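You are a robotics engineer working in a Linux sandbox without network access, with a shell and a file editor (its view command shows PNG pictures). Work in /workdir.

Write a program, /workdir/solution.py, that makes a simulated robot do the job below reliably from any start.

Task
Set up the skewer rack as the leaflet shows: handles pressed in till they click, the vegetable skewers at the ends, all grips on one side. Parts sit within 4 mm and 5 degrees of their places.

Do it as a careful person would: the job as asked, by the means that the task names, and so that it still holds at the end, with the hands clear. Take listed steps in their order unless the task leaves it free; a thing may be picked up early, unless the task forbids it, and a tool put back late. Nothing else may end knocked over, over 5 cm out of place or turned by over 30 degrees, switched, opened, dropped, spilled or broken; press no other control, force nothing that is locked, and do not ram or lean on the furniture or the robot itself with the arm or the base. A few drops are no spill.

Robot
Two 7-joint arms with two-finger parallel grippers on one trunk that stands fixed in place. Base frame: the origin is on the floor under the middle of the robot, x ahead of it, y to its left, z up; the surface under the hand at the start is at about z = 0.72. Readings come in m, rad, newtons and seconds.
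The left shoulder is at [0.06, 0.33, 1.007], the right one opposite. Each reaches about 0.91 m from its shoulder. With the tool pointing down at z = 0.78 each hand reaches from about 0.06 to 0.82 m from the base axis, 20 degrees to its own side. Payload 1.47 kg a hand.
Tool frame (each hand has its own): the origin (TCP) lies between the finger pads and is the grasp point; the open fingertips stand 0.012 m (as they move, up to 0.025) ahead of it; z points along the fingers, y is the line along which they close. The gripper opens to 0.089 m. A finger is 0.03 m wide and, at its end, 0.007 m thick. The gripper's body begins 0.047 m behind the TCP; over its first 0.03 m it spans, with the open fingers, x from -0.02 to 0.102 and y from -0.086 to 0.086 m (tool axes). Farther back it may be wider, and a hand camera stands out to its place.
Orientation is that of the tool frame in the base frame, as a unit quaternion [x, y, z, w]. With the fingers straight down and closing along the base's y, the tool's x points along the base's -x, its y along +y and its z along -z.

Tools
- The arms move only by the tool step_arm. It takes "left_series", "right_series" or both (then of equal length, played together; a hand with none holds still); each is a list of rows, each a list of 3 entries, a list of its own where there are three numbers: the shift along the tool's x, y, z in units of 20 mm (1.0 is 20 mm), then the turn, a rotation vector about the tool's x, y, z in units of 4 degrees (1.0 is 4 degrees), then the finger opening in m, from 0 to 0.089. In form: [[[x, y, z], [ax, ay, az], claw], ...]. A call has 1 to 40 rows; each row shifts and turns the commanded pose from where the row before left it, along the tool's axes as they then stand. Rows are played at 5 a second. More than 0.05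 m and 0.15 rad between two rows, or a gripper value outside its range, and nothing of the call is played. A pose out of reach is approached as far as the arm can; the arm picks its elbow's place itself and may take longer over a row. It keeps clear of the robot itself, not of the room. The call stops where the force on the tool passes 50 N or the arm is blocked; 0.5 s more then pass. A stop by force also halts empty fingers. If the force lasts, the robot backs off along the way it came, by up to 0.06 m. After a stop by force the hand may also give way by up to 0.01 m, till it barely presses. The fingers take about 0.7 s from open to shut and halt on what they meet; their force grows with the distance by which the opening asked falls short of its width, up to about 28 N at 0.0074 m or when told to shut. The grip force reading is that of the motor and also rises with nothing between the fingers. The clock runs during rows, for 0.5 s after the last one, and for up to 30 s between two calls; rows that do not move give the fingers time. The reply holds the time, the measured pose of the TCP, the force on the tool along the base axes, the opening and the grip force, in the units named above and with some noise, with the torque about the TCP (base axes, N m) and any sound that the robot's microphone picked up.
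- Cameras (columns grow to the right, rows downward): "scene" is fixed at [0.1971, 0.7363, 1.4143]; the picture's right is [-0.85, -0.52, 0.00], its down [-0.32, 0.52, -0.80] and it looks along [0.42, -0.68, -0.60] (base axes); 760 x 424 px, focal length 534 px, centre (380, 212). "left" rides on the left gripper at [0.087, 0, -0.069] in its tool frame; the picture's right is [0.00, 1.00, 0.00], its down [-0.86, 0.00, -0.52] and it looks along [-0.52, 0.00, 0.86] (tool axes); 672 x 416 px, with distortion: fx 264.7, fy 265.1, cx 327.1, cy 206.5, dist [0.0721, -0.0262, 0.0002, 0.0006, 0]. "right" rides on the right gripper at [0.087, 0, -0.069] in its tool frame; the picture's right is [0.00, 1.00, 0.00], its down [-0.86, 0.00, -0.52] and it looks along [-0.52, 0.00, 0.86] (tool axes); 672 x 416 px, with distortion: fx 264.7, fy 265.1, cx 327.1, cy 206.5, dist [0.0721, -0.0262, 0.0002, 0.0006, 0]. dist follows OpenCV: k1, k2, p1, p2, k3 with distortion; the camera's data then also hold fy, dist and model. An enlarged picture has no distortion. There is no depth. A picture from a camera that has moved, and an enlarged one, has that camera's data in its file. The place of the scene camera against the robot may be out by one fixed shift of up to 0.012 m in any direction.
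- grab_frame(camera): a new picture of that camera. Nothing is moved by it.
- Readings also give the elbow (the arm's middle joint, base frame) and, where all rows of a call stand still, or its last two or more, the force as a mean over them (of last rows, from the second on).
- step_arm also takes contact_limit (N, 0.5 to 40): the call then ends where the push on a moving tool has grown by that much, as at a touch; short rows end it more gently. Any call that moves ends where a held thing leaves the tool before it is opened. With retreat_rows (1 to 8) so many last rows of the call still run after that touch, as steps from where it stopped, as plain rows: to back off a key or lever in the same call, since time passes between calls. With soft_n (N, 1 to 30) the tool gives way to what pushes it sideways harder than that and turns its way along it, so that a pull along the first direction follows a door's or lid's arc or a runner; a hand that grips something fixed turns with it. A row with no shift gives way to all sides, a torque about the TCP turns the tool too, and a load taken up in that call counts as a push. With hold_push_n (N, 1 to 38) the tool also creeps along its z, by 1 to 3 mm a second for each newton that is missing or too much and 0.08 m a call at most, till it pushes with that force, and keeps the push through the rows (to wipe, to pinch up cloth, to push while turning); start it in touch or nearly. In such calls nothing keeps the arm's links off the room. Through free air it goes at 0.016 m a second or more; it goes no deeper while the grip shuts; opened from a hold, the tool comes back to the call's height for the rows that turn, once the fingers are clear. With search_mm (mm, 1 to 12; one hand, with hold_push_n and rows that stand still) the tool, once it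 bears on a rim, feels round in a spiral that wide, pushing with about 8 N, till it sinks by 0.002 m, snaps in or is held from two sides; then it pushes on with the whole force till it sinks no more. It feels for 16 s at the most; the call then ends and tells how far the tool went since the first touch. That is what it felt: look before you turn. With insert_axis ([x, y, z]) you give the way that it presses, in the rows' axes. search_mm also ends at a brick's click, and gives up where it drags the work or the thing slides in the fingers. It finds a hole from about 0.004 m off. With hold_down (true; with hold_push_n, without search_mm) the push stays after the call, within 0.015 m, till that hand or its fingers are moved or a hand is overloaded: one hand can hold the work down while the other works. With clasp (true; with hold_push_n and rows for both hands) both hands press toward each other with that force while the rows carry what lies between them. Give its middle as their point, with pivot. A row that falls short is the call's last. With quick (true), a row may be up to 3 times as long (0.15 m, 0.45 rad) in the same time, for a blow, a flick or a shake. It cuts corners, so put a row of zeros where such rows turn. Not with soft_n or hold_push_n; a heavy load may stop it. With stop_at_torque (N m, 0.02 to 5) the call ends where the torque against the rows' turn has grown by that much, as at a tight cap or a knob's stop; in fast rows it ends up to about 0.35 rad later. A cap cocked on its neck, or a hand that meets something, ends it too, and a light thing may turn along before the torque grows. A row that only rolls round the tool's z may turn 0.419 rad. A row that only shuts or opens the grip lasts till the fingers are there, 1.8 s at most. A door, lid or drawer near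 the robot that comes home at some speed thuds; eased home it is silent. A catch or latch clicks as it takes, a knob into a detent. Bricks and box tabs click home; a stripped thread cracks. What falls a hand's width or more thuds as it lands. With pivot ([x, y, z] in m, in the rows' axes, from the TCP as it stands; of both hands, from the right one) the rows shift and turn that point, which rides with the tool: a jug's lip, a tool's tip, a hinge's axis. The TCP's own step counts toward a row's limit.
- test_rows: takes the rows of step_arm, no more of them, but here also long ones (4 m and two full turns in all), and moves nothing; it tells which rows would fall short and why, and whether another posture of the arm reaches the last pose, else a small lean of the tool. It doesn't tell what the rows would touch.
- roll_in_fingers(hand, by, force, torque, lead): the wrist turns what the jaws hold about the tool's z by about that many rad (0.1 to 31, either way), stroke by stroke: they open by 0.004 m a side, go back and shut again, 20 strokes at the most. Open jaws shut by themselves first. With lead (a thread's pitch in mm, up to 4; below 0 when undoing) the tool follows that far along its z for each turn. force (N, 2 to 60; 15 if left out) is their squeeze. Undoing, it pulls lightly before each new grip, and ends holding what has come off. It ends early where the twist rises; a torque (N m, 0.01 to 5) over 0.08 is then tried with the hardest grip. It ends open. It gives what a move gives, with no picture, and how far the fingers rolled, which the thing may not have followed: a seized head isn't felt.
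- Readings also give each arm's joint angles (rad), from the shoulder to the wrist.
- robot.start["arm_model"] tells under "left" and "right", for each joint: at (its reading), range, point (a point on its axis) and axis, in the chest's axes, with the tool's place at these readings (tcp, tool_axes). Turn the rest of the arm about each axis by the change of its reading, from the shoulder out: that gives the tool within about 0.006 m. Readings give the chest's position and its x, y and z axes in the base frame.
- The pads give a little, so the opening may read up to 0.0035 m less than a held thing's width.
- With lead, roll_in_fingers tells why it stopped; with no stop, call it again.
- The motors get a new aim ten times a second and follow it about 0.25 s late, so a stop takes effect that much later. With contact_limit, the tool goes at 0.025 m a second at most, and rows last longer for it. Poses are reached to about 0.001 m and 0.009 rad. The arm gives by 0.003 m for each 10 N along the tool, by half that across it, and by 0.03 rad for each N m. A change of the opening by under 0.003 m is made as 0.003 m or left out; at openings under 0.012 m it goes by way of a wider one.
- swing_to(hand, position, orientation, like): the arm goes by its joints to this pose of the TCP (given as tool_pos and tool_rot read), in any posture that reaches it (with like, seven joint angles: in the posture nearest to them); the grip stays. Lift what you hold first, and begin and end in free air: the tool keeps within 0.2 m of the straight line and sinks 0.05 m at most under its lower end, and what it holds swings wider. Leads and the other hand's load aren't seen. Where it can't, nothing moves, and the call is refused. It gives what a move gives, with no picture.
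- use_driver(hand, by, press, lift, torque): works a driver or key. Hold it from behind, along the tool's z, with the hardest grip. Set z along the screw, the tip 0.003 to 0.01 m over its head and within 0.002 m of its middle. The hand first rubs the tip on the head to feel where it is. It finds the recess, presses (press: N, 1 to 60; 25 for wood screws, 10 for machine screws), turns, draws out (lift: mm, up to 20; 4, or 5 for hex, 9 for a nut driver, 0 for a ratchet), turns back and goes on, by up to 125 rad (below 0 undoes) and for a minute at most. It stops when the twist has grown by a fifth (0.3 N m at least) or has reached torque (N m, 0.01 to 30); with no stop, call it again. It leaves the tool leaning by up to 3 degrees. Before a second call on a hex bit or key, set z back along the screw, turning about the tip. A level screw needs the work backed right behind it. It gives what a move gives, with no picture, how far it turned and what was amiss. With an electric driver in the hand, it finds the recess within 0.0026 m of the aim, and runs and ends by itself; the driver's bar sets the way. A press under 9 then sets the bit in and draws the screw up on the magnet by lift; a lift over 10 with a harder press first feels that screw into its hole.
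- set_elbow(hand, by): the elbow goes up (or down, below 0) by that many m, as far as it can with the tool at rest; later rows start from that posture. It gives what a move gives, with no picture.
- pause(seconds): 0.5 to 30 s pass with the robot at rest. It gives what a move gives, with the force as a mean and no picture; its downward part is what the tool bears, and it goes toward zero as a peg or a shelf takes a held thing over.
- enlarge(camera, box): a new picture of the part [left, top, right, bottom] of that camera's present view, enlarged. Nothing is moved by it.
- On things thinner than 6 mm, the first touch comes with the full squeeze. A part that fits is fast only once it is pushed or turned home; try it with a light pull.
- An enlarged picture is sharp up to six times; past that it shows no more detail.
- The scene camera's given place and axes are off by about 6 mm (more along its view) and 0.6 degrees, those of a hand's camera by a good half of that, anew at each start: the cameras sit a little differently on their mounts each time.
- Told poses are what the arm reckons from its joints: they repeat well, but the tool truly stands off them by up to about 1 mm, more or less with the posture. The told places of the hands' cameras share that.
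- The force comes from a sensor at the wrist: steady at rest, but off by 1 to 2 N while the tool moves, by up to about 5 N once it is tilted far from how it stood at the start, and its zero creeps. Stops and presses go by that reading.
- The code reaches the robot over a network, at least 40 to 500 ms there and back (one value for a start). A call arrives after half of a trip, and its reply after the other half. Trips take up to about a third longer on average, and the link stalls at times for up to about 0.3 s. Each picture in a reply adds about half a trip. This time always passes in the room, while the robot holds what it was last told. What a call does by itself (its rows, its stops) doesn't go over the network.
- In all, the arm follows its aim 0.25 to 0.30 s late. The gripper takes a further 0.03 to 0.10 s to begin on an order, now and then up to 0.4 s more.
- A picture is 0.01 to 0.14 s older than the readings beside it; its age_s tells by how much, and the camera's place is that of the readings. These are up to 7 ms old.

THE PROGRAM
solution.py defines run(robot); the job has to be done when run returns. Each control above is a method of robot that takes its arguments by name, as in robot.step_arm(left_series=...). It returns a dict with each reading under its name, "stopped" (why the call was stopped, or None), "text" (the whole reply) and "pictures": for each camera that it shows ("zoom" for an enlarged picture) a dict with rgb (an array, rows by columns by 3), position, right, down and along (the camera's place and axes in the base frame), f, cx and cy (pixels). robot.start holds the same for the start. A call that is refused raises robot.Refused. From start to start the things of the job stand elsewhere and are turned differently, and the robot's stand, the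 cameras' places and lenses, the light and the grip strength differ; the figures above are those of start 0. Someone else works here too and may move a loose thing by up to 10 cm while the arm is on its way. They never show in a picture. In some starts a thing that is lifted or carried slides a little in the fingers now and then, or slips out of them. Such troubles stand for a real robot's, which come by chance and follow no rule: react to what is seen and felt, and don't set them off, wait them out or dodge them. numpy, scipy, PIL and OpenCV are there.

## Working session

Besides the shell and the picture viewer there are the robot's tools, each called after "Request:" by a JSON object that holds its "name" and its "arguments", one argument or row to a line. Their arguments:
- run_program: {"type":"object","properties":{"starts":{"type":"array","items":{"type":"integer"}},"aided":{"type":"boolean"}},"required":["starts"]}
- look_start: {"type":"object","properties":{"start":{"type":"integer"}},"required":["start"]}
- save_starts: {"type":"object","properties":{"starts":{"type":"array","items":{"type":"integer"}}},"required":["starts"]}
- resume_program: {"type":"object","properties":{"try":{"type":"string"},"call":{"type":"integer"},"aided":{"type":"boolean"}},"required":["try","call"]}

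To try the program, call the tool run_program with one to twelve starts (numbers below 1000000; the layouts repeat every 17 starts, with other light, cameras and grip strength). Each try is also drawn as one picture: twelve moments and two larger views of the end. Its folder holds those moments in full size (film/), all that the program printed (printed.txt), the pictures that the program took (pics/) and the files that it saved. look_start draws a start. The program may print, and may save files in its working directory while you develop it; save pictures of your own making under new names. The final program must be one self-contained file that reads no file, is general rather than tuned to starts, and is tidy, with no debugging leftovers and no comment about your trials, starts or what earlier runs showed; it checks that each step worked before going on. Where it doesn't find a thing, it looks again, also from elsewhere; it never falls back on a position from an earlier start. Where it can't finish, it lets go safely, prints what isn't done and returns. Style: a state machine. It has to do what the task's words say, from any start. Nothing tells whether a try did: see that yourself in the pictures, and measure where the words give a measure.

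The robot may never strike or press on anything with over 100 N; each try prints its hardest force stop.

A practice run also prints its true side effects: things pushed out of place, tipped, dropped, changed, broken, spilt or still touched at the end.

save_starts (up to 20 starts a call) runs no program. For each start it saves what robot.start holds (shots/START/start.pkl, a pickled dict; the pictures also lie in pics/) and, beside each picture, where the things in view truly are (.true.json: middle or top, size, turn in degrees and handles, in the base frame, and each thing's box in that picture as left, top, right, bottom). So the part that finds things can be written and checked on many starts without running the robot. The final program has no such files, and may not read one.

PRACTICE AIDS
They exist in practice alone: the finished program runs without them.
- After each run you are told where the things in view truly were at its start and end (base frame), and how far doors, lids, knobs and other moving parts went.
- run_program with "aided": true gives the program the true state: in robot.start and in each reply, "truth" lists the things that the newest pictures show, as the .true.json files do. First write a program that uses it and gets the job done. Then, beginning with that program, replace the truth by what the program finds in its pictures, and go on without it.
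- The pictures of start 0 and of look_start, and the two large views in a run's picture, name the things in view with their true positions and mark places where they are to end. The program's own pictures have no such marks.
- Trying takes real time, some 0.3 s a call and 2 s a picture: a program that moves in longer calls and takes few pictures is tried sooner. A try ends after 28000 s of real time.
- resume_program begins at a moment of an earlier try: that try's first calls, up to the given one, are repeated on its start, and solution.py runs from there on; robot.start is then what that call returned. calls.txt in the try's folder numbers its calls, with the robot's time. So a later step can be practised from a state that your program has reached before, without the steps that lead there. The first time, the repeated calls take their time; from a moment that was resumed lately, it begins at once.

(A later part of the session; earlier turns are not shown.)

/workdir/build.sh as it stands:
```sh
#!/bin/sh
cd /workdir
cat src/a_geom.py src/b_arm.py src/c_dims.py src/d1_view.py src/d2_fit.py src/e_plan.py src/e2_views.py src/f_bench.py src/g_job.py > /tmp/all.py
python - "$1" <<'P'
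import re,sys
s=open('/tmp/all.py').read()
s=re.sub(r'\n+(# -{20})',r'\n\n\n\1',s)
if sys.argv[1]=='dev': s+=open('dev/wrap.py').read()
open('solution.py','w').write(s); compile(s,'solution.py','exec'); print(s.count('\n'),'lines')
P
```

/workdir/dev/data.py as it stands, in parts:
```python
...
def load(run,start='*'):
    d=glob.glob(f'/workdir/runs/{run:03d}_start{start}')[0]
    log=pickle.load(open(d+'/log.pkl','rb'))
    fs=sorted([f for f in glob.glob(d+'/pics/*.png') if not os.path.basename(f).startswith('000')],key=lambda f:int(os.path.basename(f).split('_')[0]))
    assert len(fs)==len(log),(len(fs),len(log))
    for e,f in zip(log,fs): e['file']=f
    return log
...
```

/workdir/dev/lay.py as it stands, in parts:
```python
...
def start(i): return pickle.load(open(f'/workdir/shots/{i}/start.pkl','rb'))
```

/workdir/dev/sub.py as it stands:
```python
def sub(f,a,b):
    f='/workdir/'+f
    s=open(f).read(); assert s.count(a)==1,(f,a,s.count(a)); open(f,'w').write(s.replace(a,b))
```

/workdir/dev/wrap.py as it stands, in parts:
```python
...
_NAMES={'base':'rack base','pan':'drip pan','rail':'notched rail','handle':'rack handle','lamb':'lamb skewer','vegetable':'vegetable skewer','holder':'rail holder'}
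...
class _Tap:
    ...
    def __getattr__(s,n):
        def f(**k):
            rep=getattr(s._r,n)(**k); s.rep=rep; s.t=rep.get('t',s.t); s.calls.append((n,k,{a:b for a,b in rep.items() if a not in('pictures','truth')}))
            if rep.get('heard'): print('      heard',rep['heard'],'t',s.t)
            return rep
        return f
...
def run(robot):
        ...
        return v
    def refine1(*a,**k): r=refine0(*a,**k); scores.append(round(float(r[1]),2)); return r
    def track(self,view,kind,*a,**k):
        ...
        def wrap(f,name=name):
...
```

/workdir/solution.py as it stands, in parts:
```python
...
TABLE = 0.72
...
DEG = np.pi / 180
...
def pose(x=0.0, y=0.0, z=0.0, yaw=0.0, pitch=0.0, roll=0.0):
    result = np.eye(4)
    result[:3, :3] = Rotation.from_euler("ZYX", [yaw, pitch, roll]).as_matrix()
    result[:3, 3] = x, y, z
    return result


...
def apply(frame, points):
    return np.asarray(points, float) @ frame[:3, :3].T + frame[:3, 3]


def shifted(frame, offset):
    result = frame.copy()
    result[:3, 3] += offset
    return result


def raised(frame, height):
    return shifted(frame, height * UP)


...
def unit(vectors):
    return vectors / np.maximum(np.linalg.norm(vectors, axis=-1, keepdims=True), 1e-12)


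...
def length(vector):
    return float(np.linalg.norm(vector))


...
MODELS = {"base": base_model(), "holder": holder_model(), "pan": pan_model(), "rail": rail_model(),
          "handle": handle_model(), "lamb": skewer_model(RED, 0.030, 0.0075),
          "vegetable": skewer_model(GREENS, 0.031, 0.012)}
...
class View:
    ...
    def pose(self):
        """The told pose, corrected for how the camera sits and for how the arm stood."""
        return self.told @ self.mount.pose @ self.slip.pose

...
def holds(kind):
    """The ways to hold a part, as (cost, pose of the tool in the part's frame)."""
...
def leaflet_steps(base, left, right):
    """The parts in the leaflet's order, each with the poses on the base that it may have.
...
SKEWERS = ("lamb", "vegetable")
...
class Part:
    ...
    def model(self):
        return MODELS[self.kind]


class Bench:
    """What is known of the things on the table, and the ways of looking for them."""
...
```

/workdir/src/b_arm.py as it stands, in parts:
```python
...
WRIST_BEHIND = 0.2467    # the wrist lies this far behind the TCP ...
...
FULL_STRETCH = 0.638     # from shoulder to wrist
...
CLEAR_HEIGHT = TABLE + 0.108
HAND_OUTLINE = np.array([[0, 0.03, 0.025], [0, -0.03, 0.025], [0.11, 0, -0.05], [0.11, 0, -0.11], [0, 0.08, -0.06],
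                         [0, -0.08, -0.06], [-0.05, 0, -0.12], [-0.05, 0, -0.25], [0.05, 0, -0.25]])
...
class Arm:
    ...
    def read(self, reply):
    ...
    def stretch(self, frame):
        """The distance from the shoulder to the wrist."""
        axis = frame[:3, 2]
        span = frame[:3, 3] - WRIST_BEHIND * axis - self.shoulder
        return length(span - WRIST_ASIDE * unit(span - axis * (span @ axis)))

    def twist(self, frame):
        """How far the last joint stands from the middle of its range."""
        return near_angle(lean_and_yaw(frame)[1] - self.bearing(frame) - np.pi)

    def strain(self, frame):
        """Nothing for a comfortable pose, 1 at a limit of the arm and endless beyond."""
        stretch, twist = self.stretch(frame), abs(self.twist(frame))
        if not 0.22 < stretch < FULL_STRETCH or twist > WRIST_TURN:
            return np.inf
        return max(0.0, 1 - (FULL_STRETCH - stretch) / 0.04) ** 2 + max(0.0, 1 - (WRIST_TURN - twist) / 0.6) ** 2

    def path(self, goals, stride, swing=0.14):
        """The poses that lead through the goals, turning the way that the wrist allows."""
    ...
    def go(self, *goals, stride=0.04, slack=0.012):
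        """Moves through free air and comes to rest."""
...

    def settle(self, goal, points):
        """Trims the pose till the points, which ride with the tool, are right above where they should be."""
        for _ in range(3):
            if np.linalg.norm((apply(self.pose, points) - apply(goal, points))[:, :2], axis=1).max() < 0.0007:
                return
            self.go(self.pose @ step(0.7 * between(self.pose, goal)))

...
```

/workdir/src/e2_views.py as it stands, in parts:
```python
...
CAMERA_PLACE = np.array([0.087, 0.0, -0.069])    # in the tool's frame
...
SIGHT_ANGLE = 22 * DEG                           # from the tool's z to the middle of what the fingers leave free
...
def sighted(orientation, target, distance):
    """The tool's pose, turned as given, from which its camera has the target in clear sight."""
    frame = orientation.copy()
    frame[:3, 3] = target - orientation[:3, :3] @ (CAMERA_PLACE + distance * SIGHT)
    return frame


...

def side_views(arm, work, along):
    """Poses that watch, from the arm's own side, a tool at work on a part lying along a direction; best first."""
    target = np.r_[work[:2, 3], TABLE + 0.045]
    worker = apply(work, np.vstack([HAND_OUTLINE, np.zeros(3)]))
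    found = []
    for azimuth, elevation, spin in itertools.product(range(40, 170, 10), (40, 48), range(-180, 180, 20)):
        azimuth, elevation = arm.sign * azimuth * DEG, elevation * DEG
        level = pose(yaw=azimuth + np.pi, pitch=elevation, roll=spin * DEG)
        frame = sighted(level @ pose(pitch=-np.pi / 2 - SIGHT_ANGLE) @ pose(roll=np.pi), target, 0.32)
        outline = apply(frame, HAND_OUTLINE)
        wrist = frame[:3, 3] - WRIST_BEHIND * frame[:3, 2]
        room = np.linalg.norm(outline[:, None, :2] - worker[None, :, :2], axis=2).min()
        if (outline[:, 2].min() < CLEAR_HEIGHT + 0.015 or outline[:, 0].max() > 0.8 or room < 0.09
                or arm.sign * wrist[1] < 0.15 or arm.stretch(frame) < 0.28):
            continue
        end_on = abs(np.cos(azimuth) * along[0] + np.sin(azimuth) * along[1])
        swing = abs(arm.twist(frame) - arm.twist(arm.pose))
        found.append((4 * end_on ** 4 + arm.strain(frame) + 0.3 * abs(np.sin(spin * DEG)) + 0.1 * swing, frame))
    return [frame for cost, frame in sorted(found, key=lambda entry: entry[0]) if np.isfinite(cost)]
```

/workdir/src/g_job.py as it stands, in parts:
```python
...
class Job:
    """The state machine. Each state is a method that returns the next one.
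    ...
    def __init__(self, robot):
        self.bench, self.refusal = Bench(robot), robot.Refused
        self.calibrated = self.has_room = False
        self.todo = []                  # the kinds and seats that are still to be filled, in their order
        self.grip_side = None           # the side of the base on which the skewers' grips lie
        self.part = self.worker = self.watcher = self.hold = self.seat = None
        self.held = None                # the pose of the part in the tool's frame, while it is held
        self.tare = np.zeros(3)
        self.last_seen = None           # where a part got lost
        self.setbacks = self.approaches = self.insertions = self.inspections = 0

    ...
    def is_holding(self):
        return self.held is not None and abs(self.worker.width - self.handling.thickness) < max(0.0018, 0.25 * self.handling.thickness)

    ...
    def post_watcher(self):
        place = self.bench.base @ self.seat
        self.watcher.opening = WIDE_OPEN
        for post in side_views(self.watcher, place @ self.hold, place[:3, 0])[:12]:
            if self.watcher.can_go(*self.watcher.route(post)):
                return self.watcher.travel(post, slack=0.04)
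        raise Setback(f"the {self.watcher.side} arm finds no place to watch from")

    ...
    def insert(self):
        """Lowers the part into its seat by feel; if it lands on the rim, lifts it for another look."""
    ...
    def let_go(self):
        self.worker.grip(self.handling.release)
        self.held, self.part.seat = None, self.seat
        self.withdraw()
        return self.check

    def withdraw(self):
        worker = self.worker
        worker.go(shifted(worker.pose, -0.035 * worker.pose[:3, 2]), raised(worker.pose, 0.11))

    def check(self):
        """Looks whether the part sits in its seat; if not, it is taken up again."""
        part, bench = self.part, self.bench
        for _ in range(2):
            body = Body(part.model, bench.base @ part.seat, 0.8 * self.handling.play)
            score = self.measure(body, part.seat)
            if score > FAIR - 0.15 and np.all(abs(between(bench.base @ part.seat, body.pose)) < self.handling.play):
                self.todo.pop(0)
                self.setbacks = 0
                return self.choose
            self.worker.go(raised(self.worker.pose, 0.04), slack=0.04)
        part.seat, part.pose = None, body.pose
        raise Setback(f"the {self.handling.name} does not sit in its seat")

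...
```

```bash
cd /workdir; python - <<'P'
import sys; sys.path.insert(0,'dev')
from sub import sub
s=open('src/e2_views.py').read()
i=s.index('def side_views')
s=s[:i]+'''def side_views(arm, work, target, along):
    """Poses that watch, from the arm's own side, a tool at work on a part lying along a direction; best first."""
    worker, found = apply(work, HAND_OUTLINE), []
    for azimuth, elevation, spin in itertools.product(range(40, 170, 10), (40, 48), range(-180, 180, 20)):
        azimuth = arm.sign * azimuth * DEG
        level = pose(yaw=azimuth + np.pi, pitch=elevation * DEG, roll=spin * DEG)
        orientation = level @ pose(pitch=-np.pi / 2 - SIGHT_ANGLE) @ pose(roll=np.pi)
        end_on = abs(np.cos(azimuth) * along[0] + np.sin(azimuth) * along[1])
        for distance in (0.30, 0.35, 0.40):
            frame = sighted(orientation, target, distance)
            outline = apply(frame, HAND_OUTLINE)
            wrist = frame[:3, 3] - WRIST_BEHIND * frame[:3, 2]
            room = np.linalg.norm(outline[:, None, :2] - worker[None, :, :2], axis=2).min()
            if (outline[:, 2].min() < CLEAR_HEIGHT + 0.015 or outline[:, 0].max() > 0.8 or room < 0.08
                    or arm.sign * wrist[1] < 0.15 or arm.stretch(frame) < 0.28):
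                continue
            way = length(frame[:3, 3] - arm.pose[:3, 3]) + 0.1 * abs(arm.twist(frame) - arm.twist(arm.pose))
            found.append((3 * end_on ** 4 + arm.strain(frame) + 0.3 * abs(np.sin(spin * DEG)) + 5 * distance + way, frame))
    return [frame for cost, frame in sorted(found, key=lambda entry: entry[0]) if np.isfinite(cost)]
'''
open('src/e2_views.py','w').write(s)
sub('src/g_job.py','''        for post in side_views(self.watcher, place @ self.hold, place[:3, 0])[:12]:''','''        target = np.r_[apply(place, self.part.model.corners).mean(axis=0)[:2], TABLE + 0.045]
        for post in side_views(self.watcher, place @ self.hold, target, place[:3, 0])[:12]:''')
sub('src/b_arm.py','''    def settle(self''','''    def rise(self, height):
        """Backs out along the fingers and goes up, drawing in as far as the reach needs."""
        clear, goal = self.pose @ pose(z=-0.035), raised(self.pose, height)
        while self.stretch(goal) > FULL_STRETCH - 0.01:
            goal = shifted(goal, 0.005 * unit((self.shoulder - goal[:3, 3]) * (1, 1, 0)))
        self.go(clear, goal, slack=0.04)

    def settle(self''')
sub('src/g_job.py','''        self.withdraw()
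        return self.check

    def withdraw(self):
        worker = self.worker
        worker.go(shifted(worker.pose, -0.035 * worker.pose[:3, 2]), raised(worker.pose, 0.11))
''','''        self.worker.rise(0.11)
        return self.check
''')
sub('src/g_job.py','''                self.setbacks = 0
                return self.choose
            self.worker.go(raised(self.worker.pose, 0.04), slack=0.04)''','''                self.part, self.setbacks = None, 0
                return self.choose
            self.worker.rise(0.05)''')
sub('src/g_job.py','''            self.withdraw()
        return self.check if self.part is not None and self.part.seat is not None and self.todo and self.part.seat is self.seat and any(self.seat is seat for seat in self.todo[0][1]) else self.choose''','''            self.worker.rise(0.11)
        return self.choose if self.part is None or self.part.seat is None else self.check''')
sub('src/g_job.py','''                self.withdraw()
''','''                worker.rise(0.11)
''')
sub('src/g_job.py','''        self.grip_side = None           # the side of the base on which the skewers' grips lie
''','')
sub('dev/wrap.py','''            if rep.get('heard'): print('      heard',rep['heard'],'t',s.t)
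''','''            if rep.get('heard') and rep['heard']!='snap': print('      heard',rep['heard'],'t',s.t)
            if rep.get('stopped') and 'contact_limit' not in k: print('      STOPPED',rep['stopped'],'t',s.t,'call',len(s.calls),[rep[a+'_tool_pos'] for a in('left','right') if a+'_series' in k])
''')
sub('dev/wrap.py','''    def refine1(''','''    recover0=Job.recover
    def recover1(self):
        if self.held is not None and not self.is_holding() and 'truth' in robot.start:
            tap.pause(seconds=1.0); seen={}
            for cam in ('left','right','scene'):
                rep=tap.grab_frame(camera=cam); log.append(dict(tag='drop',side=cam,cam={k:x for k,x in rep['pictures'][cam].items() if k!='rgb'},truth=rep['truth'],tools={a.side:(a.pose.copy(),a.width) for a in self.bench.arms}))
                for t in rep['truth']:
                    if _NAMES[self.part.kind] in t['name']: seen[tuple(t['centre'])]=t
            print('    DROP',self.part.kind,'from',self.part.pose[:3,3].round(3).tolist(),'tool',self.worker.pose[:3,3].round(3).tolist(),[(t['centre'],t['yaw'],t['tilt']) for t in seen.values()])
        return recover0(self)
    Job.recover=recover1
    def refine1(''')
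P
./build.sh dev
cat > dev/post.py <<'P'
import sys,json,types,time
src=open('/workdir/solution.py').read().split('# ---- development wrapper')[0]
exec(compile(src,'s','exec'))
import pickle
for L in range(17):
    st=pickle.load(open(f'/workdir/shots/{L}/start.pkl','rb')); th=[]
    for c in('scene','left','right'): th+=json.load(open(f'/workdir/shots/{L}/pics/000_{c}.true.json'))['things']
    b=[t for t in th if 'rack base' in t['name']][0]; base=pose(*b['centre'][:2],TABLE,b['yaw']*DEG)
    r=types.SimpleNamespace(start=st); bench=Bench(r); out=[]; t0=time.time()
    for kind,seats in leaflet_steps(base,*bench.arms):
        w=bench.right if kind in SKEWERS else bench.left; worst=999; e=0
        for seat in seats:
            place=base@seat
            for cost,hold in holds(kind)[:4 if kind=='pan' else 1]:
                tg=np.r_[apply(place,MODELS[kind].corners).mean(0)[:2],TABLE+0.045]
                P=side_views(w.other,place@hold,tg,place[:3,0]); worst=min(worst,len(P))
                if P: d=apply(P[0],CAMERA_PLACE)-tg; e=max(e,np.degrees(np.arccos(abs(unit(d[:2])@place[:2,0])))) ; dist=length(d)
        out.append(f'{worst}/{e:.0f}/{dist*100:.0f}')
    print(L,b['centre'][:2],b['yaw'],' '.join(out),'%.1f'%(time.time()-t0))
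P
python dev/post.py
```

```text
1500 lines
0 [0.687, 0.015] -76.0 93/74/35 288/74/30 195/64/30 268/66/30 275/76/30 315/86/30 305/86/30 299/86/30 295/86/30 312/86/30 295/86/30 1.8
1 [0.502, -0.018] -155.0 69/75/30 243/75/30 212/85/30 238/65/30 127/45/40 432/65/30 418/65/30 396/65/30 365/65/30 431/75/30 324/65/30 1.9
2 [0.555, 0.016] 149.0 88/79/30 254/69/30 261/79/30 155/61/35 230/71/30 437/71/30 437/79/30 421/61/30 416/51/30 449/71/30 406/51/30 1.9
3 [0.588, 0.036] 157.0 80/77/30 251/87/30 270/77/30 152/47/30 223/63/30 433/73/30 428/73/30 424/63/30 425/53/30 448/73/30 420/43/30 1.9
4 [0.521, 0.028] -165.0 58/85/30 226/85/30 214/85/30 228/75/30 117/35/35 421/65/30 431/65/30 418/65/30 401/65/30 423/65/30 381/65/30 1.9
5 [0.574, 0.02] 173.0 63/87/30 231/87/30 235/87/30 196/63/30 174/57/30 440/77/30 429/77/30 423/57/30 415/77/35 437/77/30 399/43/30 1.9
6 [0.663, 0.044] 162.0 63/88/30 233/88/30 242/82/30 182/52/30 190/68/30 440/78/30 444/68/30 439/88/30 433/88/30 418/78/30 432/58/30 1.8
7 [0.601, 0.059] 174.0 59/84/30 227/84/30 246/84/30 221/64/30 161/56/30 426/76/30 428/76/30 426/66/30 429/46/30 431/76/30 421/44/30 1.8
8 [0.585, 0.06] 27.0 89/83/35 269/73/30 252/83/30 261/77/30 148/47/30 421/67/30 428/67/30 432/67/30 436/67/30 428/57/30 429/67/30 1.8
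9 [0.67, -0.017] 91.0 108/71/30 257/71/30 138/61/35 246/79/30 273/79/30 247/89/30 248/89/30 254/89/30 255/89/30 248/89/30 248/89/30 1.6
10 [0.524, 0.035] 0.0 61/90/40 223/90/30 216/80/30 187/70/30 152/50/30 426/70/35 427/70/35 412/50/30 402/50/30 431/70/30 381/50/30 1.8
11 [0.704, 0.076] 170.0 92/90/30 255/90/30 207/90/30 171/60/30 152/60/30 425/70/30 445/70/30 433/70/30 429/80/30 377/70/30 434/80/30 1.6
12 [0.588, 0.051] -174.0 59/84/30 232/84/30 243/84/30 249/66/30 133/44/35 426/64/30 422/64/30 424/64/35 426/56/30 431/64/30 419/56/30 1.8
13 [0.519, 0.074] 41.0 91/79/35 257/69/30 229/79/30 257/71/30 162/51/35 443/61/30 445/71/30 433/71/30 427/71/30 441/71/30 411/71/30 1.9
14 [0.653, 0.072] 11.0 90/79/35 271/79/30 264/79/30 218/71/30 134/61/35 428/59/30 433/59/30 428/59/30 421/61/30 408/59/30 425/61/30 1.8
15 [0.678, 0.085] 173.0 80/87/30 267/87/30 212/87/30 184/63/30 153/57/35 429/77/30 427/77/30 431/77/30 425/77/30 422/77/30 439/57/30 1.7
16 [0.591, 0.023] 168.0 68/88/30 233/88/30 238/88/30 189/58/30 185/62/30 435/82/30 427/82/30 427/82/30 424/52/30 448/72/30 412/82/40 1.9
```

Request:
{"name": "run_program", "arguments": {
  "starts": [14,20,21,24,35,36,40,42,43,44,45,46],
  "aided": true
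}}

```text
start 14: the program ran to its end; ended at 506 s after 314 calls; force stops 0; side effects: none; picture: runs/013_start14/film.png
truly, at the start (base frame, m): skewer rack base middle [0.653, 0.072, 0.731], turned 11.0 degrees; drip pan middle [0.883, 0.417, 0.733], turned 136.0 degrees; notched rail middle [0.482, 0.395, 0.756], turned -69.0 degrees; notched rail middle [0.533, 0.415, 0.756], turned -69.0 degrees; vegetable skewer middle [0.672, -0.139, 0.737], turned -86.0 degrees; lamb skewer middle [0.67, -0.098, 0.737], turned -88.0 degrees; lamb skewer middle [0.674, -0.18, 0.737], turned -87.0 degrees; lamb skewer middle [0.679, -0.302, 0.737], turned -88.0 degrees; lamb skewer middle [0.676, -0.221, 0.737], turned -86.0 degrees; vegetable skewer middle [0.677, -0.262, 0.737], turned -87.0 degrees; rack handle middle [0.406, 0.43, 0.765], turned 21.0 degrees; rack handle middle [0.45, 0.318, 0.765], turned 21.0 degrees; skewer platter middle [0.678, -0.2, 0.725], turned -87.0 degrees; rail holder middle [0.48, 0.394, 0.73], turned -69.0 degrees
truly, at the end (base frame, m): skewer rack base middle [0.632, 0.076, 0.731], turned 10.0 degrees; drip pan middle [0.631, 0.075, 0.741], turned -170.0 degrees; notched rail middle [0.644, 0.006, 0.758], turned -170.0 degrees; notched rail middle [0.619, 0.146, 0.758], turned -170.0 degrees; vegetable skewer middle [0.717, 0.079, 0.778], turned 10.0 degrees; lamb skewer middle [0.684, 0.073, 0.778], turned 10.0 degrees; lamb skewer middle [0.651, 0.068, 0.778], turned 10.0 degrees; lamb skewer middle [0.584, 0.055, 0.778], turned 10.0 degrees; lamb skewer middle [0.618, 0.061, 0.778], turned 10.0 degrees; vegetable skewer middle [0.551, 0.048, 0.778], turned 10.0 degrees; rack handle middle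 [0.506, 0.054, 0.767], turned 10.0 degrees; rack handle middle [0.758, 0.098, 0.767], turned 10.0 degrees; rail holder middle [0.479, 0.394, 0.73], turned -69.0 degrees; skewer platter middle [0.678, -0.2, 0.725], turned -87.0 degrees; press lid middle [0.6, 0.61, 0.737], turned -90.0 degrees; press spindle middle [0.71, 0.62, 0.772], turned -90.0 degrees

start 20: the program ran to its end; ended at 505 s after 325 calls; force stops 0; side effects: none; picture: runs/013_start20/film.png
truly, at the start (base frame, m): skewer rack base middle [0.588, 0.036, 0.731], turned 157.0 degrees; drip pan middle [0.697, 0.304, 0.733], turned -92.0 degrees; notched rail middle [0.527, 0.315, 0.756], turned -101.0 degrees; notched rail middle [0.581, 0.304, 0.756], turned -101.0 degrees; vegetable skewer middle [0.685, -0.248, 0.737], turned -91.0 degrees; lamb skewer middle [0.686, -0.207, 0.737], turned -93.0 degrees; lamb skewer middle [0.683, -0.289, 0.737], turned -91.0 degrees; lamb skewer middle [0.679, -0.412, 0.737], turned -92.0 degrees; lamb skewer middle [0.682, -0.33, 0.737], turned -91.0 degrees; vegetable skewer middle [0.681, -0.371, 0.737], turned -92.0 degrees; rack handle middle [0.482, 0.385, 0.765], turned -11.0 degrees; rack handle middle [0.459, 0.267, 0.765], turned -11.0 degrees; rail holder middle [0.525, 0.315, 0.73], turned -101.0 degrees; skewer platter middle [0.686, -0.309, 0.725], turned -92.0 degrees
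truly, at the end (base frame, m): skewer rack base middle [0.588, 0.036, 0.731], turned 157.0 degrees; drip pan middle [0.589, 0.036, 0.741], turned 157.0 degrees; notched rail middle [0.616, 0.102, 0.758], turned 157.0 degrees; notched rail middle [0.561, -0.028, 0.758], turned 157.0 degrees; vegetable skewer middle [0.662, -0.008, 0.778], turned -23.0 degrees; lamb skewer middle [0.632, 0.007, 0.778], turned -23.0 degrees; lamb skewer middle [0.6, 0.019, 0.778], turned -23.0 degrees; lamb skewer middle [0.538, 0.046, 0.778], turned -23.0 degrees; lamb skewer middle [0.568, 0.032, 0.778], turned -22.0 degrees; vegetable skewer middle [0.506, 0.057, 0.778], turned -22.0 degrees; rack handle middle [0.471, 0.086, 0.767], turned -23.0 degrees; rack handle middle [0.706, -0.015, 0.767], turned -23.0 degrees; rail holder middle [0.524, 0.315, 0.73], turned -101.0 degrees; skewer platter middle [0.686, -0.309, 0.725], turned -92.0 degrees; press lid middle [0.55, 0.51, 0.737], turned -90.0 degrees; press spindle middle [0.66, 0.52, 0.772], turned -90.0 degrees

start 21: the program ran to its end; ended at 429 s after 315 calls; force stops 0; side effects: none; picture: runs/013_start21/film.png
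truly, at the start (base frame, m): skewer rack base middle [0.521, 0.028, 0.731], turned -165.0 degrees; drip pan middle [0.772, 0.437, 0.733], turned 0.0 degrees; notched rail middle [0.489, 0.335, 0.756], turned -112.0 degrees; notched rail middle [0.54, 0.314, 0.756], turned -112.0 degrees; vegetable skewer middle [0.627, -0.193, 0.737], turned -87.0 degrees; lamb skewer middle [0.625, -0.152, 0.737], turned -89.0 degrees; lamb skewer middle [0.628, -0.234, 0.737], turned -87.0 degrees; lamb skewer middle [0.634, -0.357, 0.737], turned -88.0 degrees; lamb skewer middle [0.63, -0.275, 0.737], turned -87.0 degrees; vegetable skewer middle [0.632, -0.316, 0.737], turned -88.0 degrees; rack handle middle [0.458, 0.412, 0.765], turned -22.0 degrees; rack handle middle [0.413, 0.301, 0.765], turned -22.0 degrees; rail holder middle [0.487, 0.335, 0.73], turned -112.0 degrees; skewer platter middle [0.632, -0.254, 0.725], turned -88.0 degrees
truly, at the end (base frame, m): skewer rack base middle [0.521, 0.028, 0.731], turned -165.0 degrees; drip pan middle [0.522, 0.027, 0.741], turned 15.0 degrees; notched rail middle [0.503, 0.097, 0.758], turned -165.0 degrees; notched rail middle [0.539, -0.04, 0.758], turned -165.0 degrees; vegetable skewer middle [0.606, 0.039, 0.778], turned 14.0 degrees; lamb skewer middle [0.573, 0.03, 0.778], turned 14.0 degrees; lamb skewer middle [0.541, 0.022, 0.778], turned 14.0 degrees; lamb skewer middle [0.475, 0.005, 0.778], turned 14.0 degrees; lamb skewer middle [0.508, 0.013, 0.778], turned 14.0 degrees; vegetable skewer middle [0.441, -0.004, 0.778], turned 15.0 degrees; rack handle middle [0.398, -0.004, 0.767], turned -166.0 degrees; rack handle middle [0.645, 0.061, 0.767], turned 15.0 degrees; rail holder middle [0.488, 0.334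, 0.73], turned -113.0 degrees; skewer platter middle [0.632, -0.254, 0.725], turned -88.0 degrees; press lid middle [0.55, 0.56, 0.737], turned -90.0 degrees; press spindle middle [0.66, 0.57, 0.772], turned -90.0 degrees

start 24: the program ran to its end; ended at 492 s after 336 calls; force stops 0; side effects: none; picture: runs/013_start24/film.png
truly, at the start (base frame, m): skewer rack base middle [0.601, 0.059, 0.731], turned 174.0 degrees; drip pan middle [0.844, 0.36, 0.733], turned -161.0 degrees; notched rail middle [0.626, 0.306, 0.756], turned -80.0 degrees; notched rail middle [0.68, 0.316, 0.756], turned -80.0 degrees; vegetable skewer middle [0.7, -0.162, 0.737], turned -81.0 degrees; lamb skewer middle [0.693, -0.121, 0.737], turned -83.0 degrees; lamb skewer middle [0.705, -0.203, 0.737], turned -81.0 degrees; lamb skewer middle [0.723, -0.324, 0.737], turned -82.0 degrees; lamb skewer middle [0.711, -0.243, 0.737], turned -81.0 degrees; vegetable skewer middle [0.717, -0.284, 0.737], turned -82.0 degrees; rack handle middle [0.559, 0.356, 0.765], turned 10.0 degrees; rack handle middle [0.579, 0.238, 0.765], turned 10.0 degrees; skewer platter middle [0.711, -0.223, 0.725], turned -82.0 degrees; rail holder middle [0.624, 0.306, 0.73], turned -80.0 degrees
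truly, at the end (base frame, m): skewer rack base middle [0.601, 0.059, 0.731], turned 174.0 degrees; drip pan middle [0.602, 0.059, 0.741], turned 174.0 degrees; notched rail middle [0.593, -0.011, 0.758], turned 174.0 degrees; notched rail middle [0.609, 0.13, 0.758], turned 174.0 degrees; vegetable skewer middle [0.685, 0.039, 0.778], turned -6.0 degrees; lamb skewer middle [0.651, 0.043, 0.778], turned -6.0 degrees; lamb skewer middle [0.617, 0.043, 0.778], turned -7.0 degrees; lamb skewer middle [0.549, 0.052, 0.778], turned -6.0 degrees; lamb skewer middle [0.583, 0.05, 0.778], turned -6.0 degrees; vegetable skewer middle [0.515, 0.055, 0.778], turned -7.0 degrees; rack handle middle [0.474, 0.073, 0.767], turned -6.0 degrees; rack handle middle [0.728, 0.046, 0.767], turned -6.0 degrees; rail holder middle [0.624, 0.306, 0.73], turned -80.0 degrees; press lid middle [0.65, 0.51, 0.737], turned -90.0 degrees; skewer platter middle [0.711, -0.223, 0.725], turned -82.0 degrees; press spindle middle [0.76, 0.52, 0.772], turned -90.0 degrees

start 35: the program ran to its end; ended at 437 s after 305 calls; force stops 1, the hardest at 62 N; side effects: none; picture: runs/013_start35/film.png
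truly, at the start (base frame, m): skewer rack base middle [0.502, -0.018, 0.731], turned -155.0 degrees; drip pan middle [0.856, 0.258, 0.733], turned 6.0 degrees; notched rail middle [0.499, 0.264, 0.756], turned -86.0 degrees; notched rail middle [0.554, 0.268, 0.756], turned -86.0 degrees; vegetable skewer middle [0.556, -0.285, 0.737], turned -81.0 degrees; lamb skewer middle [0.55, -0.244, 0.737], turned -83.0 degrees; lamb skewer middle [0.561, -0.326, 0.737], turned -82.0 degrees; lamb skewer middle [0.577, -0.447, 0.737], turned -83.0 degrees; lamb skewer middle [0.566, -0.367, 0.737], turned -81.0 degrees; vegetable skewer middle [0.572, -0.407, 0.737], turned -82.0 degrees; rack handle middle [0.437, 0.321, 0.765], turned 4.0 degrees; rack handle middle [0.445, 0.201, 0.765], turned 4.0 degrees; rail holder middle [0.497, 0.264, 0.73], turned -86.0 degrees; skewer platter middle [0.567, -0.346, 0.725], turned -82.0 degrees
truly, at the end (base frame, m): skewer rack base middle [0.502, -0.018, 0.731], turned -155.0 degrees; drip pan middle [0.502, -0.016, 0.741], turned 25.0 degrees; notched rail middle [0.533, -0.084, 0.758], turned -155.0 degrees; notched rail middle [0.473, 0.046, 0.758], turned -155.0 degrees; vegetable skewer middle [0.556, -0.285, 0.737], turned -81.0 degrees; lamb skewer middle [0.553, -0.006, 0.778], turned 25.0 degrees; lamb skewer middle [0.522, -0.02, 0.778], turned 25.0 degrees; lamb skewer middle [0.577, -0.444, 0.737], turned -82.0 degrees; lamb skewer middle [0.492, -0.034, 0.778], turned 25.0 degrees; vegetable skewer middle [0.572, -0.407, 0.737], turned -82.0 degrees; rack handle middle [0.386, -0.071, 0.767], turned 25.0 degrees; rack handle middle [0.619, 0.036, 0.767], turned 25.0 degrees; skewer platter middle [0.567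, -0.346, 0.725], turned -82.0 degrees; rail holder middle [0.498, 0.265, 0.73], turned -86.0 degrees; press spindle middle [0.66, 0.47, 0.772], turned -90.0 degrees; press lid middle [0.55, 0.46, 0.737], turned -90.0 degrees

start 36: the program ran to its end; ended at 506 s after 418 calls; force stops 0; side effects: none; picture: runs/013_start36/film.png
truly, at the start (base frame, m): skewer rack base middle [0.555, 0.016, 0.731], turned 149.0 degrees; drip pan middle [0.683, 0.325, 0.733], turned -80.0 degrees; notched rail middle [0.48, 0.301, 0.756], turned -91.0 degrees; notched rail middle [0.535, 0.3, 0.756], turned -91.0 degrees; vegetable skewer middle [0.647, -0.254, 0.737], turned -87.0 degrees; lamb skewer middle [0.646, -0.213, 0.737], turned -89.0 degrees; lamb skewer middle [0.649, -0.295, 0.737], turned -87.0 degrees; lamb skewer middle [0.654, -0.418, 0.737], turned -88.0 degrees; lamb skewer middle [0.65, -0.336, 0.737], turned -87.0 degrees; vegetable skewer middle [0.652, -0.377, 0.737], turned -88.0 degrees; rack handle middle [0.423, 0.362, 0.765], turned -1.0 degrees; rack handle middle [0.42, 0.243, 0.765], turned -1.0 degrees; rail holder middle [0.478, 0.301, 0.73], turned -91.0 degrees; skewer platter middle [0.653, -0.315, 0.725], turned -88.0 degrees; press lid middle [0.55, 0.51, 0.737], turned -90.0 degrees; press spindle middle [0.66, 0.52, 0.772], turned -90.0 degrees
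truly, at the end (base frame, m): skewer rack base middle [0.555, 0.016, 0.731], turned 149.0 degrees; drip pan middle [0.555, 0.016, 0.741], turned -30.0 degrees; notched rail middle [0.591, 0.078, 0.758], turned -31.0 degrees; notched rail middle [0.518, -0.045, 0.758], turned 149.0 degrees; vegetable skewer middle [0.619, -0.041, 0.778], turned -31.0 degrees; lamb skewer middle [0.592, -0.02, 0.778], turned -31.0 degrees; lamb skewer middle [0.564, -0.002, 0.778], turned -31.0 degrees; lamb skewer middle [0.506, 0.032, 0.778], turned -31.0 degrees; lamb skewer middle [0.535, 0.016, 0.778], turned -31.0 degrees; vegetable skewer middle [0.477, 0.05, 0.778], turned -31.0 degrees; rack handle middle [0.445, 0.081, 0.767], turned -31.0 degrees; rack handle middle [0.665, -0.049, 0.767], turned -31.0 degrees; rail holder middle [0.478, 0.301, 0.73], turned -92.0 degrees; skewer platter middle [0.653, -0.315, 0.725], turned -88.0 degrees; press lid middle [0.55, 0.51, 0.737], turned -90.0 degrees; press spindle middle [0.66, 0.52, 0.772], turned -90.0 degrees

start 40: the program ran to its end; ended at 471 s after 326 calls; force stops 0; side effects: none; picture: runs/013_start40/film.png
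truly, at the start (base frame, m): skewer rack base middle [0.663, 0.044, 0.731], turned 162.0 degrees; drip pan middle [0.757, 0.35, 0.733], turned -119.0 degrees; notched rail middle [0.496, 0.32, 0.756], turned -54.0 degrees; notched rail middle [0.541, 0.352, 0.756], turned -54.0 degrees; vegetable skewer middle [0.66, -0.189, 0.737], turned -91.0 degrees; lamb skewer middle [0.662, -0.148, 0.737], turned -93.0 degrees; lamb skewer middle [0.658, -0.23, 0.737], turned -92.0 degrees; lamb skewer middle [0.653, -0.353, 0.737], turned -93.0 degrees; lamb skewer middle [0.657, -0.271, 0.737], turned -91.0 degrees; vegetable skewer middle [0.655, -0.312, 0.737], turned -92.0 degrees; rack handle middle [0.414, 0.335, 0.765], turned 36.0 degrees; rack handle middle [0.484, 0.238, 0.765], turned 36.0 degrees; rail holder middle [0.495, 0.319, 0.73], turned -54.0 degrees; skewer platter middle [0.661, -0.251, 0.725], turned -92.0 degrees; press spindle middle [0.71, 0.57, 0.772], turned -90.0 degrees; press lid middle [0.6, 0.56, 0.737], turned -90.0 degrees
truly, at the end (base frame, m): skewer rack base middle [0.628, 0.053, 0.731], turned 163.0 degrees; drip pan middle [0.629, 0.053, 0.741], turned 163.0 degrees; notched rail middle [0.607, -0.015, 0.758], turned -17.0 degrees; notched rail middle [0.649, 0.121, 0.758], turned -17.0 degrees; vegetable skewer middle [0.705, 0.014, 0.778], turned -18.0 degrees; lamb skewer middle [0.672, 0.028, 0.778], turned -17.0 degrees; lamb skewer middle [0.64, 0.037, 0.778], turned -17.0 degrees; lamb skewer middle [0.576, 0.057, 0.778], turned -18.0 degrees; lamb skewer middle [0.609, 0.047, 0.778], turned -18.0 degrees; vegetable skewer middle [0.544, 0.068, 0.778], turned -18.0 degrees; rack handle middle [0.506, 0.092, 0.767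], turned -18.0 degrees; rack handle middle [0.75, 0.015, 0.767], turned -18.0 degrees; rail holder middle [0.495, 0.319, 0.73], turned -54.0 degrees; skewer platter middle [0.661, -0.251, 0.725], turned -92.0 degrees; press lid middle [0.6, 0.56, 0.737], turned -90.0 degrees; press spindle middle [0.71, 0.57, 0.772], turned -90.0 degrees

start 42: the program ran to its end; ended at 487 s after 327 calls; force stops 0; side effects: none; picture: runs/013_start42/film.png
truly, at the start (base frame, m): skewer rack base middle [0.585, 0.06, 0.731], turned 27.0 degrees; drip pan middle [0.715, 0.331, 0.733], turned -83.0 degrees; notched rail middle [0.536, 0.356, 0.756], turned -77.0 degrees; notched rail middle [0.59, 0.369, 0.756], turned -77.0 degrees; vegetable skewer middle [0.633, -0.169, 0.737], turned -92.0 degrees; lamb skewer middle [0.635, -0.128, 0.737], turned -94.0 degrees; lamb skewer middle [0.631, -0.21, 0.737], turned -93.0 degrees; lamb skewer middle [0.624, -0.333, 0.737], turned -94.0 degrees; lamb skewer middle [0.628, -0.251, 0.737], turned -92.0 degrees; vegetable skewer middle [0.626, -0.292, 0.737], turned -93.0 degrees; rack handle middle [0.466, 0.402, 0.765], turned 13.0 degrees; rack handle middle [0.493, 0.285, 0.765], turned 13.0 degrees; skewer platter middle [0.632, -0.23, 0.725], turned -93.0 degrees; rail holder middle [0.534, 0.356, 0.73], turned -77.0 degrees; press lid middle [0.55, 0.56, 0.737], turned -90.0 degrees; press spindle middle [0.66, 0.57, 0.772], turned -90.0 degrees
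truly, at the end (base frame, m): skewer rack base middle [0.585, 0.06, 0.731], turned 27.0 degrees; drip pan middle [0.585, 0.062, 0.741], turned -152.0 degrees; notched rail middle [0.617, -0.002, 0.758], turned -153.0 degrees; notched rail middle [0.552, 0.122, 0.758], turned -153.0 degrees; vegetable skewer middle [0.666, 0.087, 0.778], turned 28.0 degrees; lamb skewer middle [0.635, 0.073, 0.778], turned 28.0 degrees; lamb skewer middle [0.604, 0.057, 0.778], turned 28.0 degrees; lamb skewer middle [0.545, 0.026, 0.778], turned 28.0 degrees; lamb skewer middle [0.575, 0.042, 0.778], turned 28.0 degrees; vegetable skewer middle [0.515, 0.01, 0.778], turned 28.0 degrees; rack handle middle [0.471, 0.001, 0.767], turned 27.0 degrees; rack handle middle [0.698, 0.119, 0.767], turned 27.0 degrees; rail holder middle [0.534, 0.356, 0.73], turned -77.0 degrees; skewer platter middle [0.632, -0.23, 0.725], turned -93.0 degrees; press lid middle [0.55, 0.56, 0.737], turned -90.0 degrees; press spindle middle [0.66, 0.57, 0.772], turned -90.0 degrees

start 43: the program ran to its end; ended at 454 s after 333 calls; force stops 0; side effects: none; picture: runs/013_start43/film.png
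truly, at the start (base frame, m): skewer rack base middle [0.67, -0.017, 0.731], turned 91.0 degrees; drip pan middle [0.874, 0.315, 0.733], turned -154.0 degrees; notched rail middle [0.549, 0.282, 0.756], turned -69.0 degrees; notched rail middle [0.6, 0.302, 0.756], turned -69.0 degrees; vegetable skewer middle [0.703, -0.309, 0.737], turned -90.0 degrees; lamb skewer middle [0.704, -0.267, 0.737], turned -92.0 degrees; lamb skewer middle [0.702, -0.349, 0.737], turned -91.0 degrees; lamb skewer middle [0.699, -0.472, 0.737], turned -92.0 degrees; lamb skewer middle [0.701, -0.391, 0.737], turned -90.0 degrees; vegetable skewer middle [0.7, -0.431, 0.737], turned -91.0 degrees; rack handle middle [0.473, 0.316, 0.765], turned 21.0 degrees; rack handle middle [0.517, 0.205, 0.765], turned 21.0 degrees; rail holder middle [0.547, 0.281, 0.73], turned -69.0 degrees
truly, at the end (base frame, m): skewer rack base middle [0.634, -0.007, 0.731], turned 90.0 degrees; drip pan middle [0.635, -0.007, 0.741], turned 91.0 degrees; notched rail middle [0.705, -0.006, 0.758], turned -90.0 degrees; notched rail middle [0.561, -0.008, 0.758], turned -90.0 degrees; vegetable skewer middle [0.622, 0.078, 0.778], turned -89.0 degrees; lamb skewer middle [0.622, 0.043, 0.778], turned -89.0 degrees; lamb skewer middle [0.621, 0.009, 0.778], turned -89.0 degrees; lamb skewer middle [0.623, -0.058, 0.778], turned -89.0 degrees; lamb skewer middle [0.622, -0.024, 0.778], turned -89.0 degrees; vegetable skewer middle [0.623, -0.092, 0.778], turned -89.0 degrees; rack handle middle [0.633, 0.121, 0.767], turned 90.0 degrees; rack handle middle [0.635, -0.135, 0.767], turned 90.0 degrees; rail holder middle [0.547, 0.281, 0.73], turned -69.0 degrees; press lid middle [0.6, 0.46, 0.737],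 turned -90.0 degrees; press spindle middle [0.71, 0.47, 0.772], turned -90.0 degrees; skewer platter middle [0.705, -0.37, 0.725], turned -91.0 degrees

start 44: the program ran to its end; ended at 461 s after 317 calls; force stops 1, the hardest at 50 N; side effects: none; picture: runs/013_start44/film.png
truly, at the start (base frame, m): skewer rack base middle [0.524, 0.035, 0.731], turned 0.0 degrees; drip pan middle [0.801, 0.237, 0.733], turned -92.0 degrees; notched rail middle [0.595, 0.273, 0.756], turned -84.0 degrees; notched rail middle [0.65, 0.278, 0.756], turned -84.0 degrees; vegetable skewer middle [0.627, -0.172, 0.737], turned -91.0 degrees; lamb skewer middle [0.628, -0.13, 0.737], turned -93.0 degrees; lamb skewer middle [0.625, -0.213, 0.737], turned -91.0 degrees; lamb skewer middle [0.621, -0.335, 0.737], turned -92.0 degrees; lamb skewer middle [0.624, -0.254, 0.737], turned -91.0 degrees; vegetable skewer middle [0.623, -0.294, 0.737], turned -92.0 degrees; rack handle middle [0.531, 0.327, 0.765], turned 6.0 degrees; rack handle middle [0.543, 0.208, 0.765], turned 6.0 degrees; skewer platter middle [0.628, -0.233, 0.725], turned -92.0 degrees; rail holder middle [0.593, 0.273, 0.73], turned -84.0 degrees
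truly, at the end (base frame, m): skewer rack base middle [0.524, 0.035, 0.731], turned 0.0 degrees; drip pan middle [0.526, 0.037, 0.741], turned 179.0 degrees; notched rail middle [0.524, -0.036, 0.758], turned 180.0 degrees; notched rail middle [0.525, 0.108, 0.758], turned 180.0 degrees; vegetable skewer middle [0.61, 0.02, 0.778], turned -1.0 degrees; lamb skewer middle [0.575, 0.025, 0.778], turned -1.0 degrees; lamb skewer middle [0.542, 0.023, 0.778], turned 0.0 degrees; lamb skewer middle [0.474, 0.023, 0.778], turned -1.0 degrees; lamb skewer middle [0.508, 0.023, 0.778], turned -1.0 degrees; vegetable skewer middle [0.439, 0.022, 0.778], turned 0.0 degrees; rack handle middle [0.396, 0.036, 0.767], turned -1.0 degrees; rack handle middle [0.652, 0.035, 0.767], turned 0.0 degrees; rail holder middle [0.591, 0.272, 0.73], turned -84.0 degrees; skewer platter middle [0.628, -0.233, 0.725], turned -92.0 degrees; press lid middle [0.6, 0.51, 0.737], turned -90.0 degrees; press spindle middle [0.71, 0.52, 0.772], turned -90.0 degrees

start 45: the program ran to its end; ended at 323 s after 235 calls; force stops 0; side effects: none; picture: runs/013_start45/film.png
truly, at the start (base frame, m): skewer rack base middle [0.704, 0.076, 0.731], turned 170.0 degrees; drip pan middle [0.799, 0.349, 0.733], turned -54.0 degrees; notched rail middle [0.533, 0.346, 0.756], turned -108.0 degrees; notched rail middle [0.585, 0.329, 0.756], turned -108.0 degrees; vegetable skewer middle [0.658, -0.158, 0.737], turned -102.0 degrees; lamb skewer middle [0.667, -0.118, 0.737], turned -104.0 degrees; lamb skewer middle [0.649, -0.198, 0.737], turned -102.0 degrees; lamb skewer middle [0.622, -0.318, 0.737], turned -103.0 degrees; lamb skewer middle [0.64, -0.238, 0.737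], turned -102.0 degrees; vegetable skewer middle [0.631, -0.278, 0.737], turned -103.0 degrees; rack handle middle [0.496, 0.421, 0.765], turned -18.0 degrees; rack handle middle [0.459, 0.307, 0.765], turned -18.0 degrees; skewer platter middle [0.647, -0.218, 0.725], turned -103.0 degrees; rail holder middle [0.531, 0.346, 0.73], turned -108.0 degrees
truly, at the end (base frame, m): skewer rack base middle [0.667, 0.082, 0.731], turned 170.0 degrees; drip pan middle [0.668, 0.081, 0.741], turned -10.0 degrees; notched rail middle [0.68, 0.153, 0.758], turned 170.0 degrees; notched rail middle [0.655, 0.012, 0.758], turned 170.0 degrees; vegetable skewer middle [0.658, -0.158, 0.737], turned -102.0 degrees; lamb skewer middle [0.667, -0.117, 0.737], turned -104.0 degrees; lamb skewer middle [0.649, -0.198, 0.737], turned -102.0 degrees; lamb skewer middle [0.622, -0.318, 0.737], turned -103.0 degrees; lamb skewer middle [0.64, -0.238, 0.737], turned -102.0 degrees; vegetable skewer middle [0.631, -0.278, 0.737], turned -103.0 degrees; rack handle middle [0.541, 0.104, 0.767], turned -10.0 degrees; rack handle middle [0.793, 0.059, 0.767], turned -10.0 degrees; rail holder middle [0.531, 0.346, 0.73], turned -108.0 degrees; skewer platter middle [0.647, -0.218, 0.725], turned -103.0 degrees; press lid middle [0.65, 0.56, 0.737], turned -90.0 degrees; press spindle middle [0.76, 0.57, 0.772], turned -90.0 degrees

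start 46: the program ran to its end; ended at 463 s after 356 calls; force stops 0; side effects: none; picture: runs/013_start46/film.png
truly, at the start (base frame, m): skewer rack base middle [0.588, 0.051, 0.731], turned -174.0 degrees; drip pan middle [0.73, 0.301, 0.733], turned -86.0 degrees; notched rail middle [0.52, 0.308, 0.756], turned -69.0 degrees; notched rail middle [0.571, 0.328, 0.756], turned -69.0 degrees; vegetable skewer middle [0.652, -0.159, 0.737], turned -86.0 degrees; lamb skewer middle [0.65, -0.118, 0.737], turned -88.0 degrees; lamb skewer middle [0.654, -0.2, 0.737], turned -87.0 degrees; lamb skewer middle [0.659, -0.323, 0.737], turned -88.0 degrees; lamb skewer middle [0.655, -0.241, 0.737], turned -86.0 degrees; vegetable skewer middle [0.657, -0.282, 0.737], turned -87.0 degrees; rack handle middle [0.444, 0.343, 0.765], turned 21.0 degrees; rack handle middle [0.488, 0.232, 0.765], turned 21.0 degrees; rail holder middle [0.518, 0.308, 0.73], turned -69.0 degrees; skewer platter middle [0.657, -0.22, 0.725], turned -87.0 degrees
truly, at the end (base frame, m): skewer rack base middle [0.588, 0.052, 0.731], turned -174.0 degrees; drip pan middle [0.587, 0.053, 0.741], turned -174.0 degrees; notched rail middle [0.596, -0.021, 0.758], turned -174.0 degrees; notched rail middle [0.58, 0.122, 0.758], turned -174.0 degrees; vegetable skewer middle [0.673, 0.05, 0.778], turned 7.0 degrees; lamb skewer middle [0.639, 0.045, 0.778], turned 7.0 degrees; lamb skewer middle [0.605, 0.043, 0.778], turned 7.0 degrees; lamb skewer middle [0.539, 0.034, 0.778], turned 6.0 degrees; lamb skewer middle [0.573, 0.038, 0.778], turned 7.0 degrees; vegetable skewer middle [0.505, 0.031, 0.778], turned 6.0 degrees; rack handle middle [0.46, 0.038,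 0.767], turned 6.0 degrees; rack handle middle [0.715, 0.065, 0.767], turned 6.0 degrees; rail holder middle [0.518, 0.307, 0.73], turned -68.0 degrees; press lid middle [0.55, 0.51, 0.737], turned -90.0 degrees; press spindle middle [0.66, 0.52, 0.772], turned -90.0 degrees; skewer platter middle [0.657, -0.22, 0.725], turned -87.0 degrees
```

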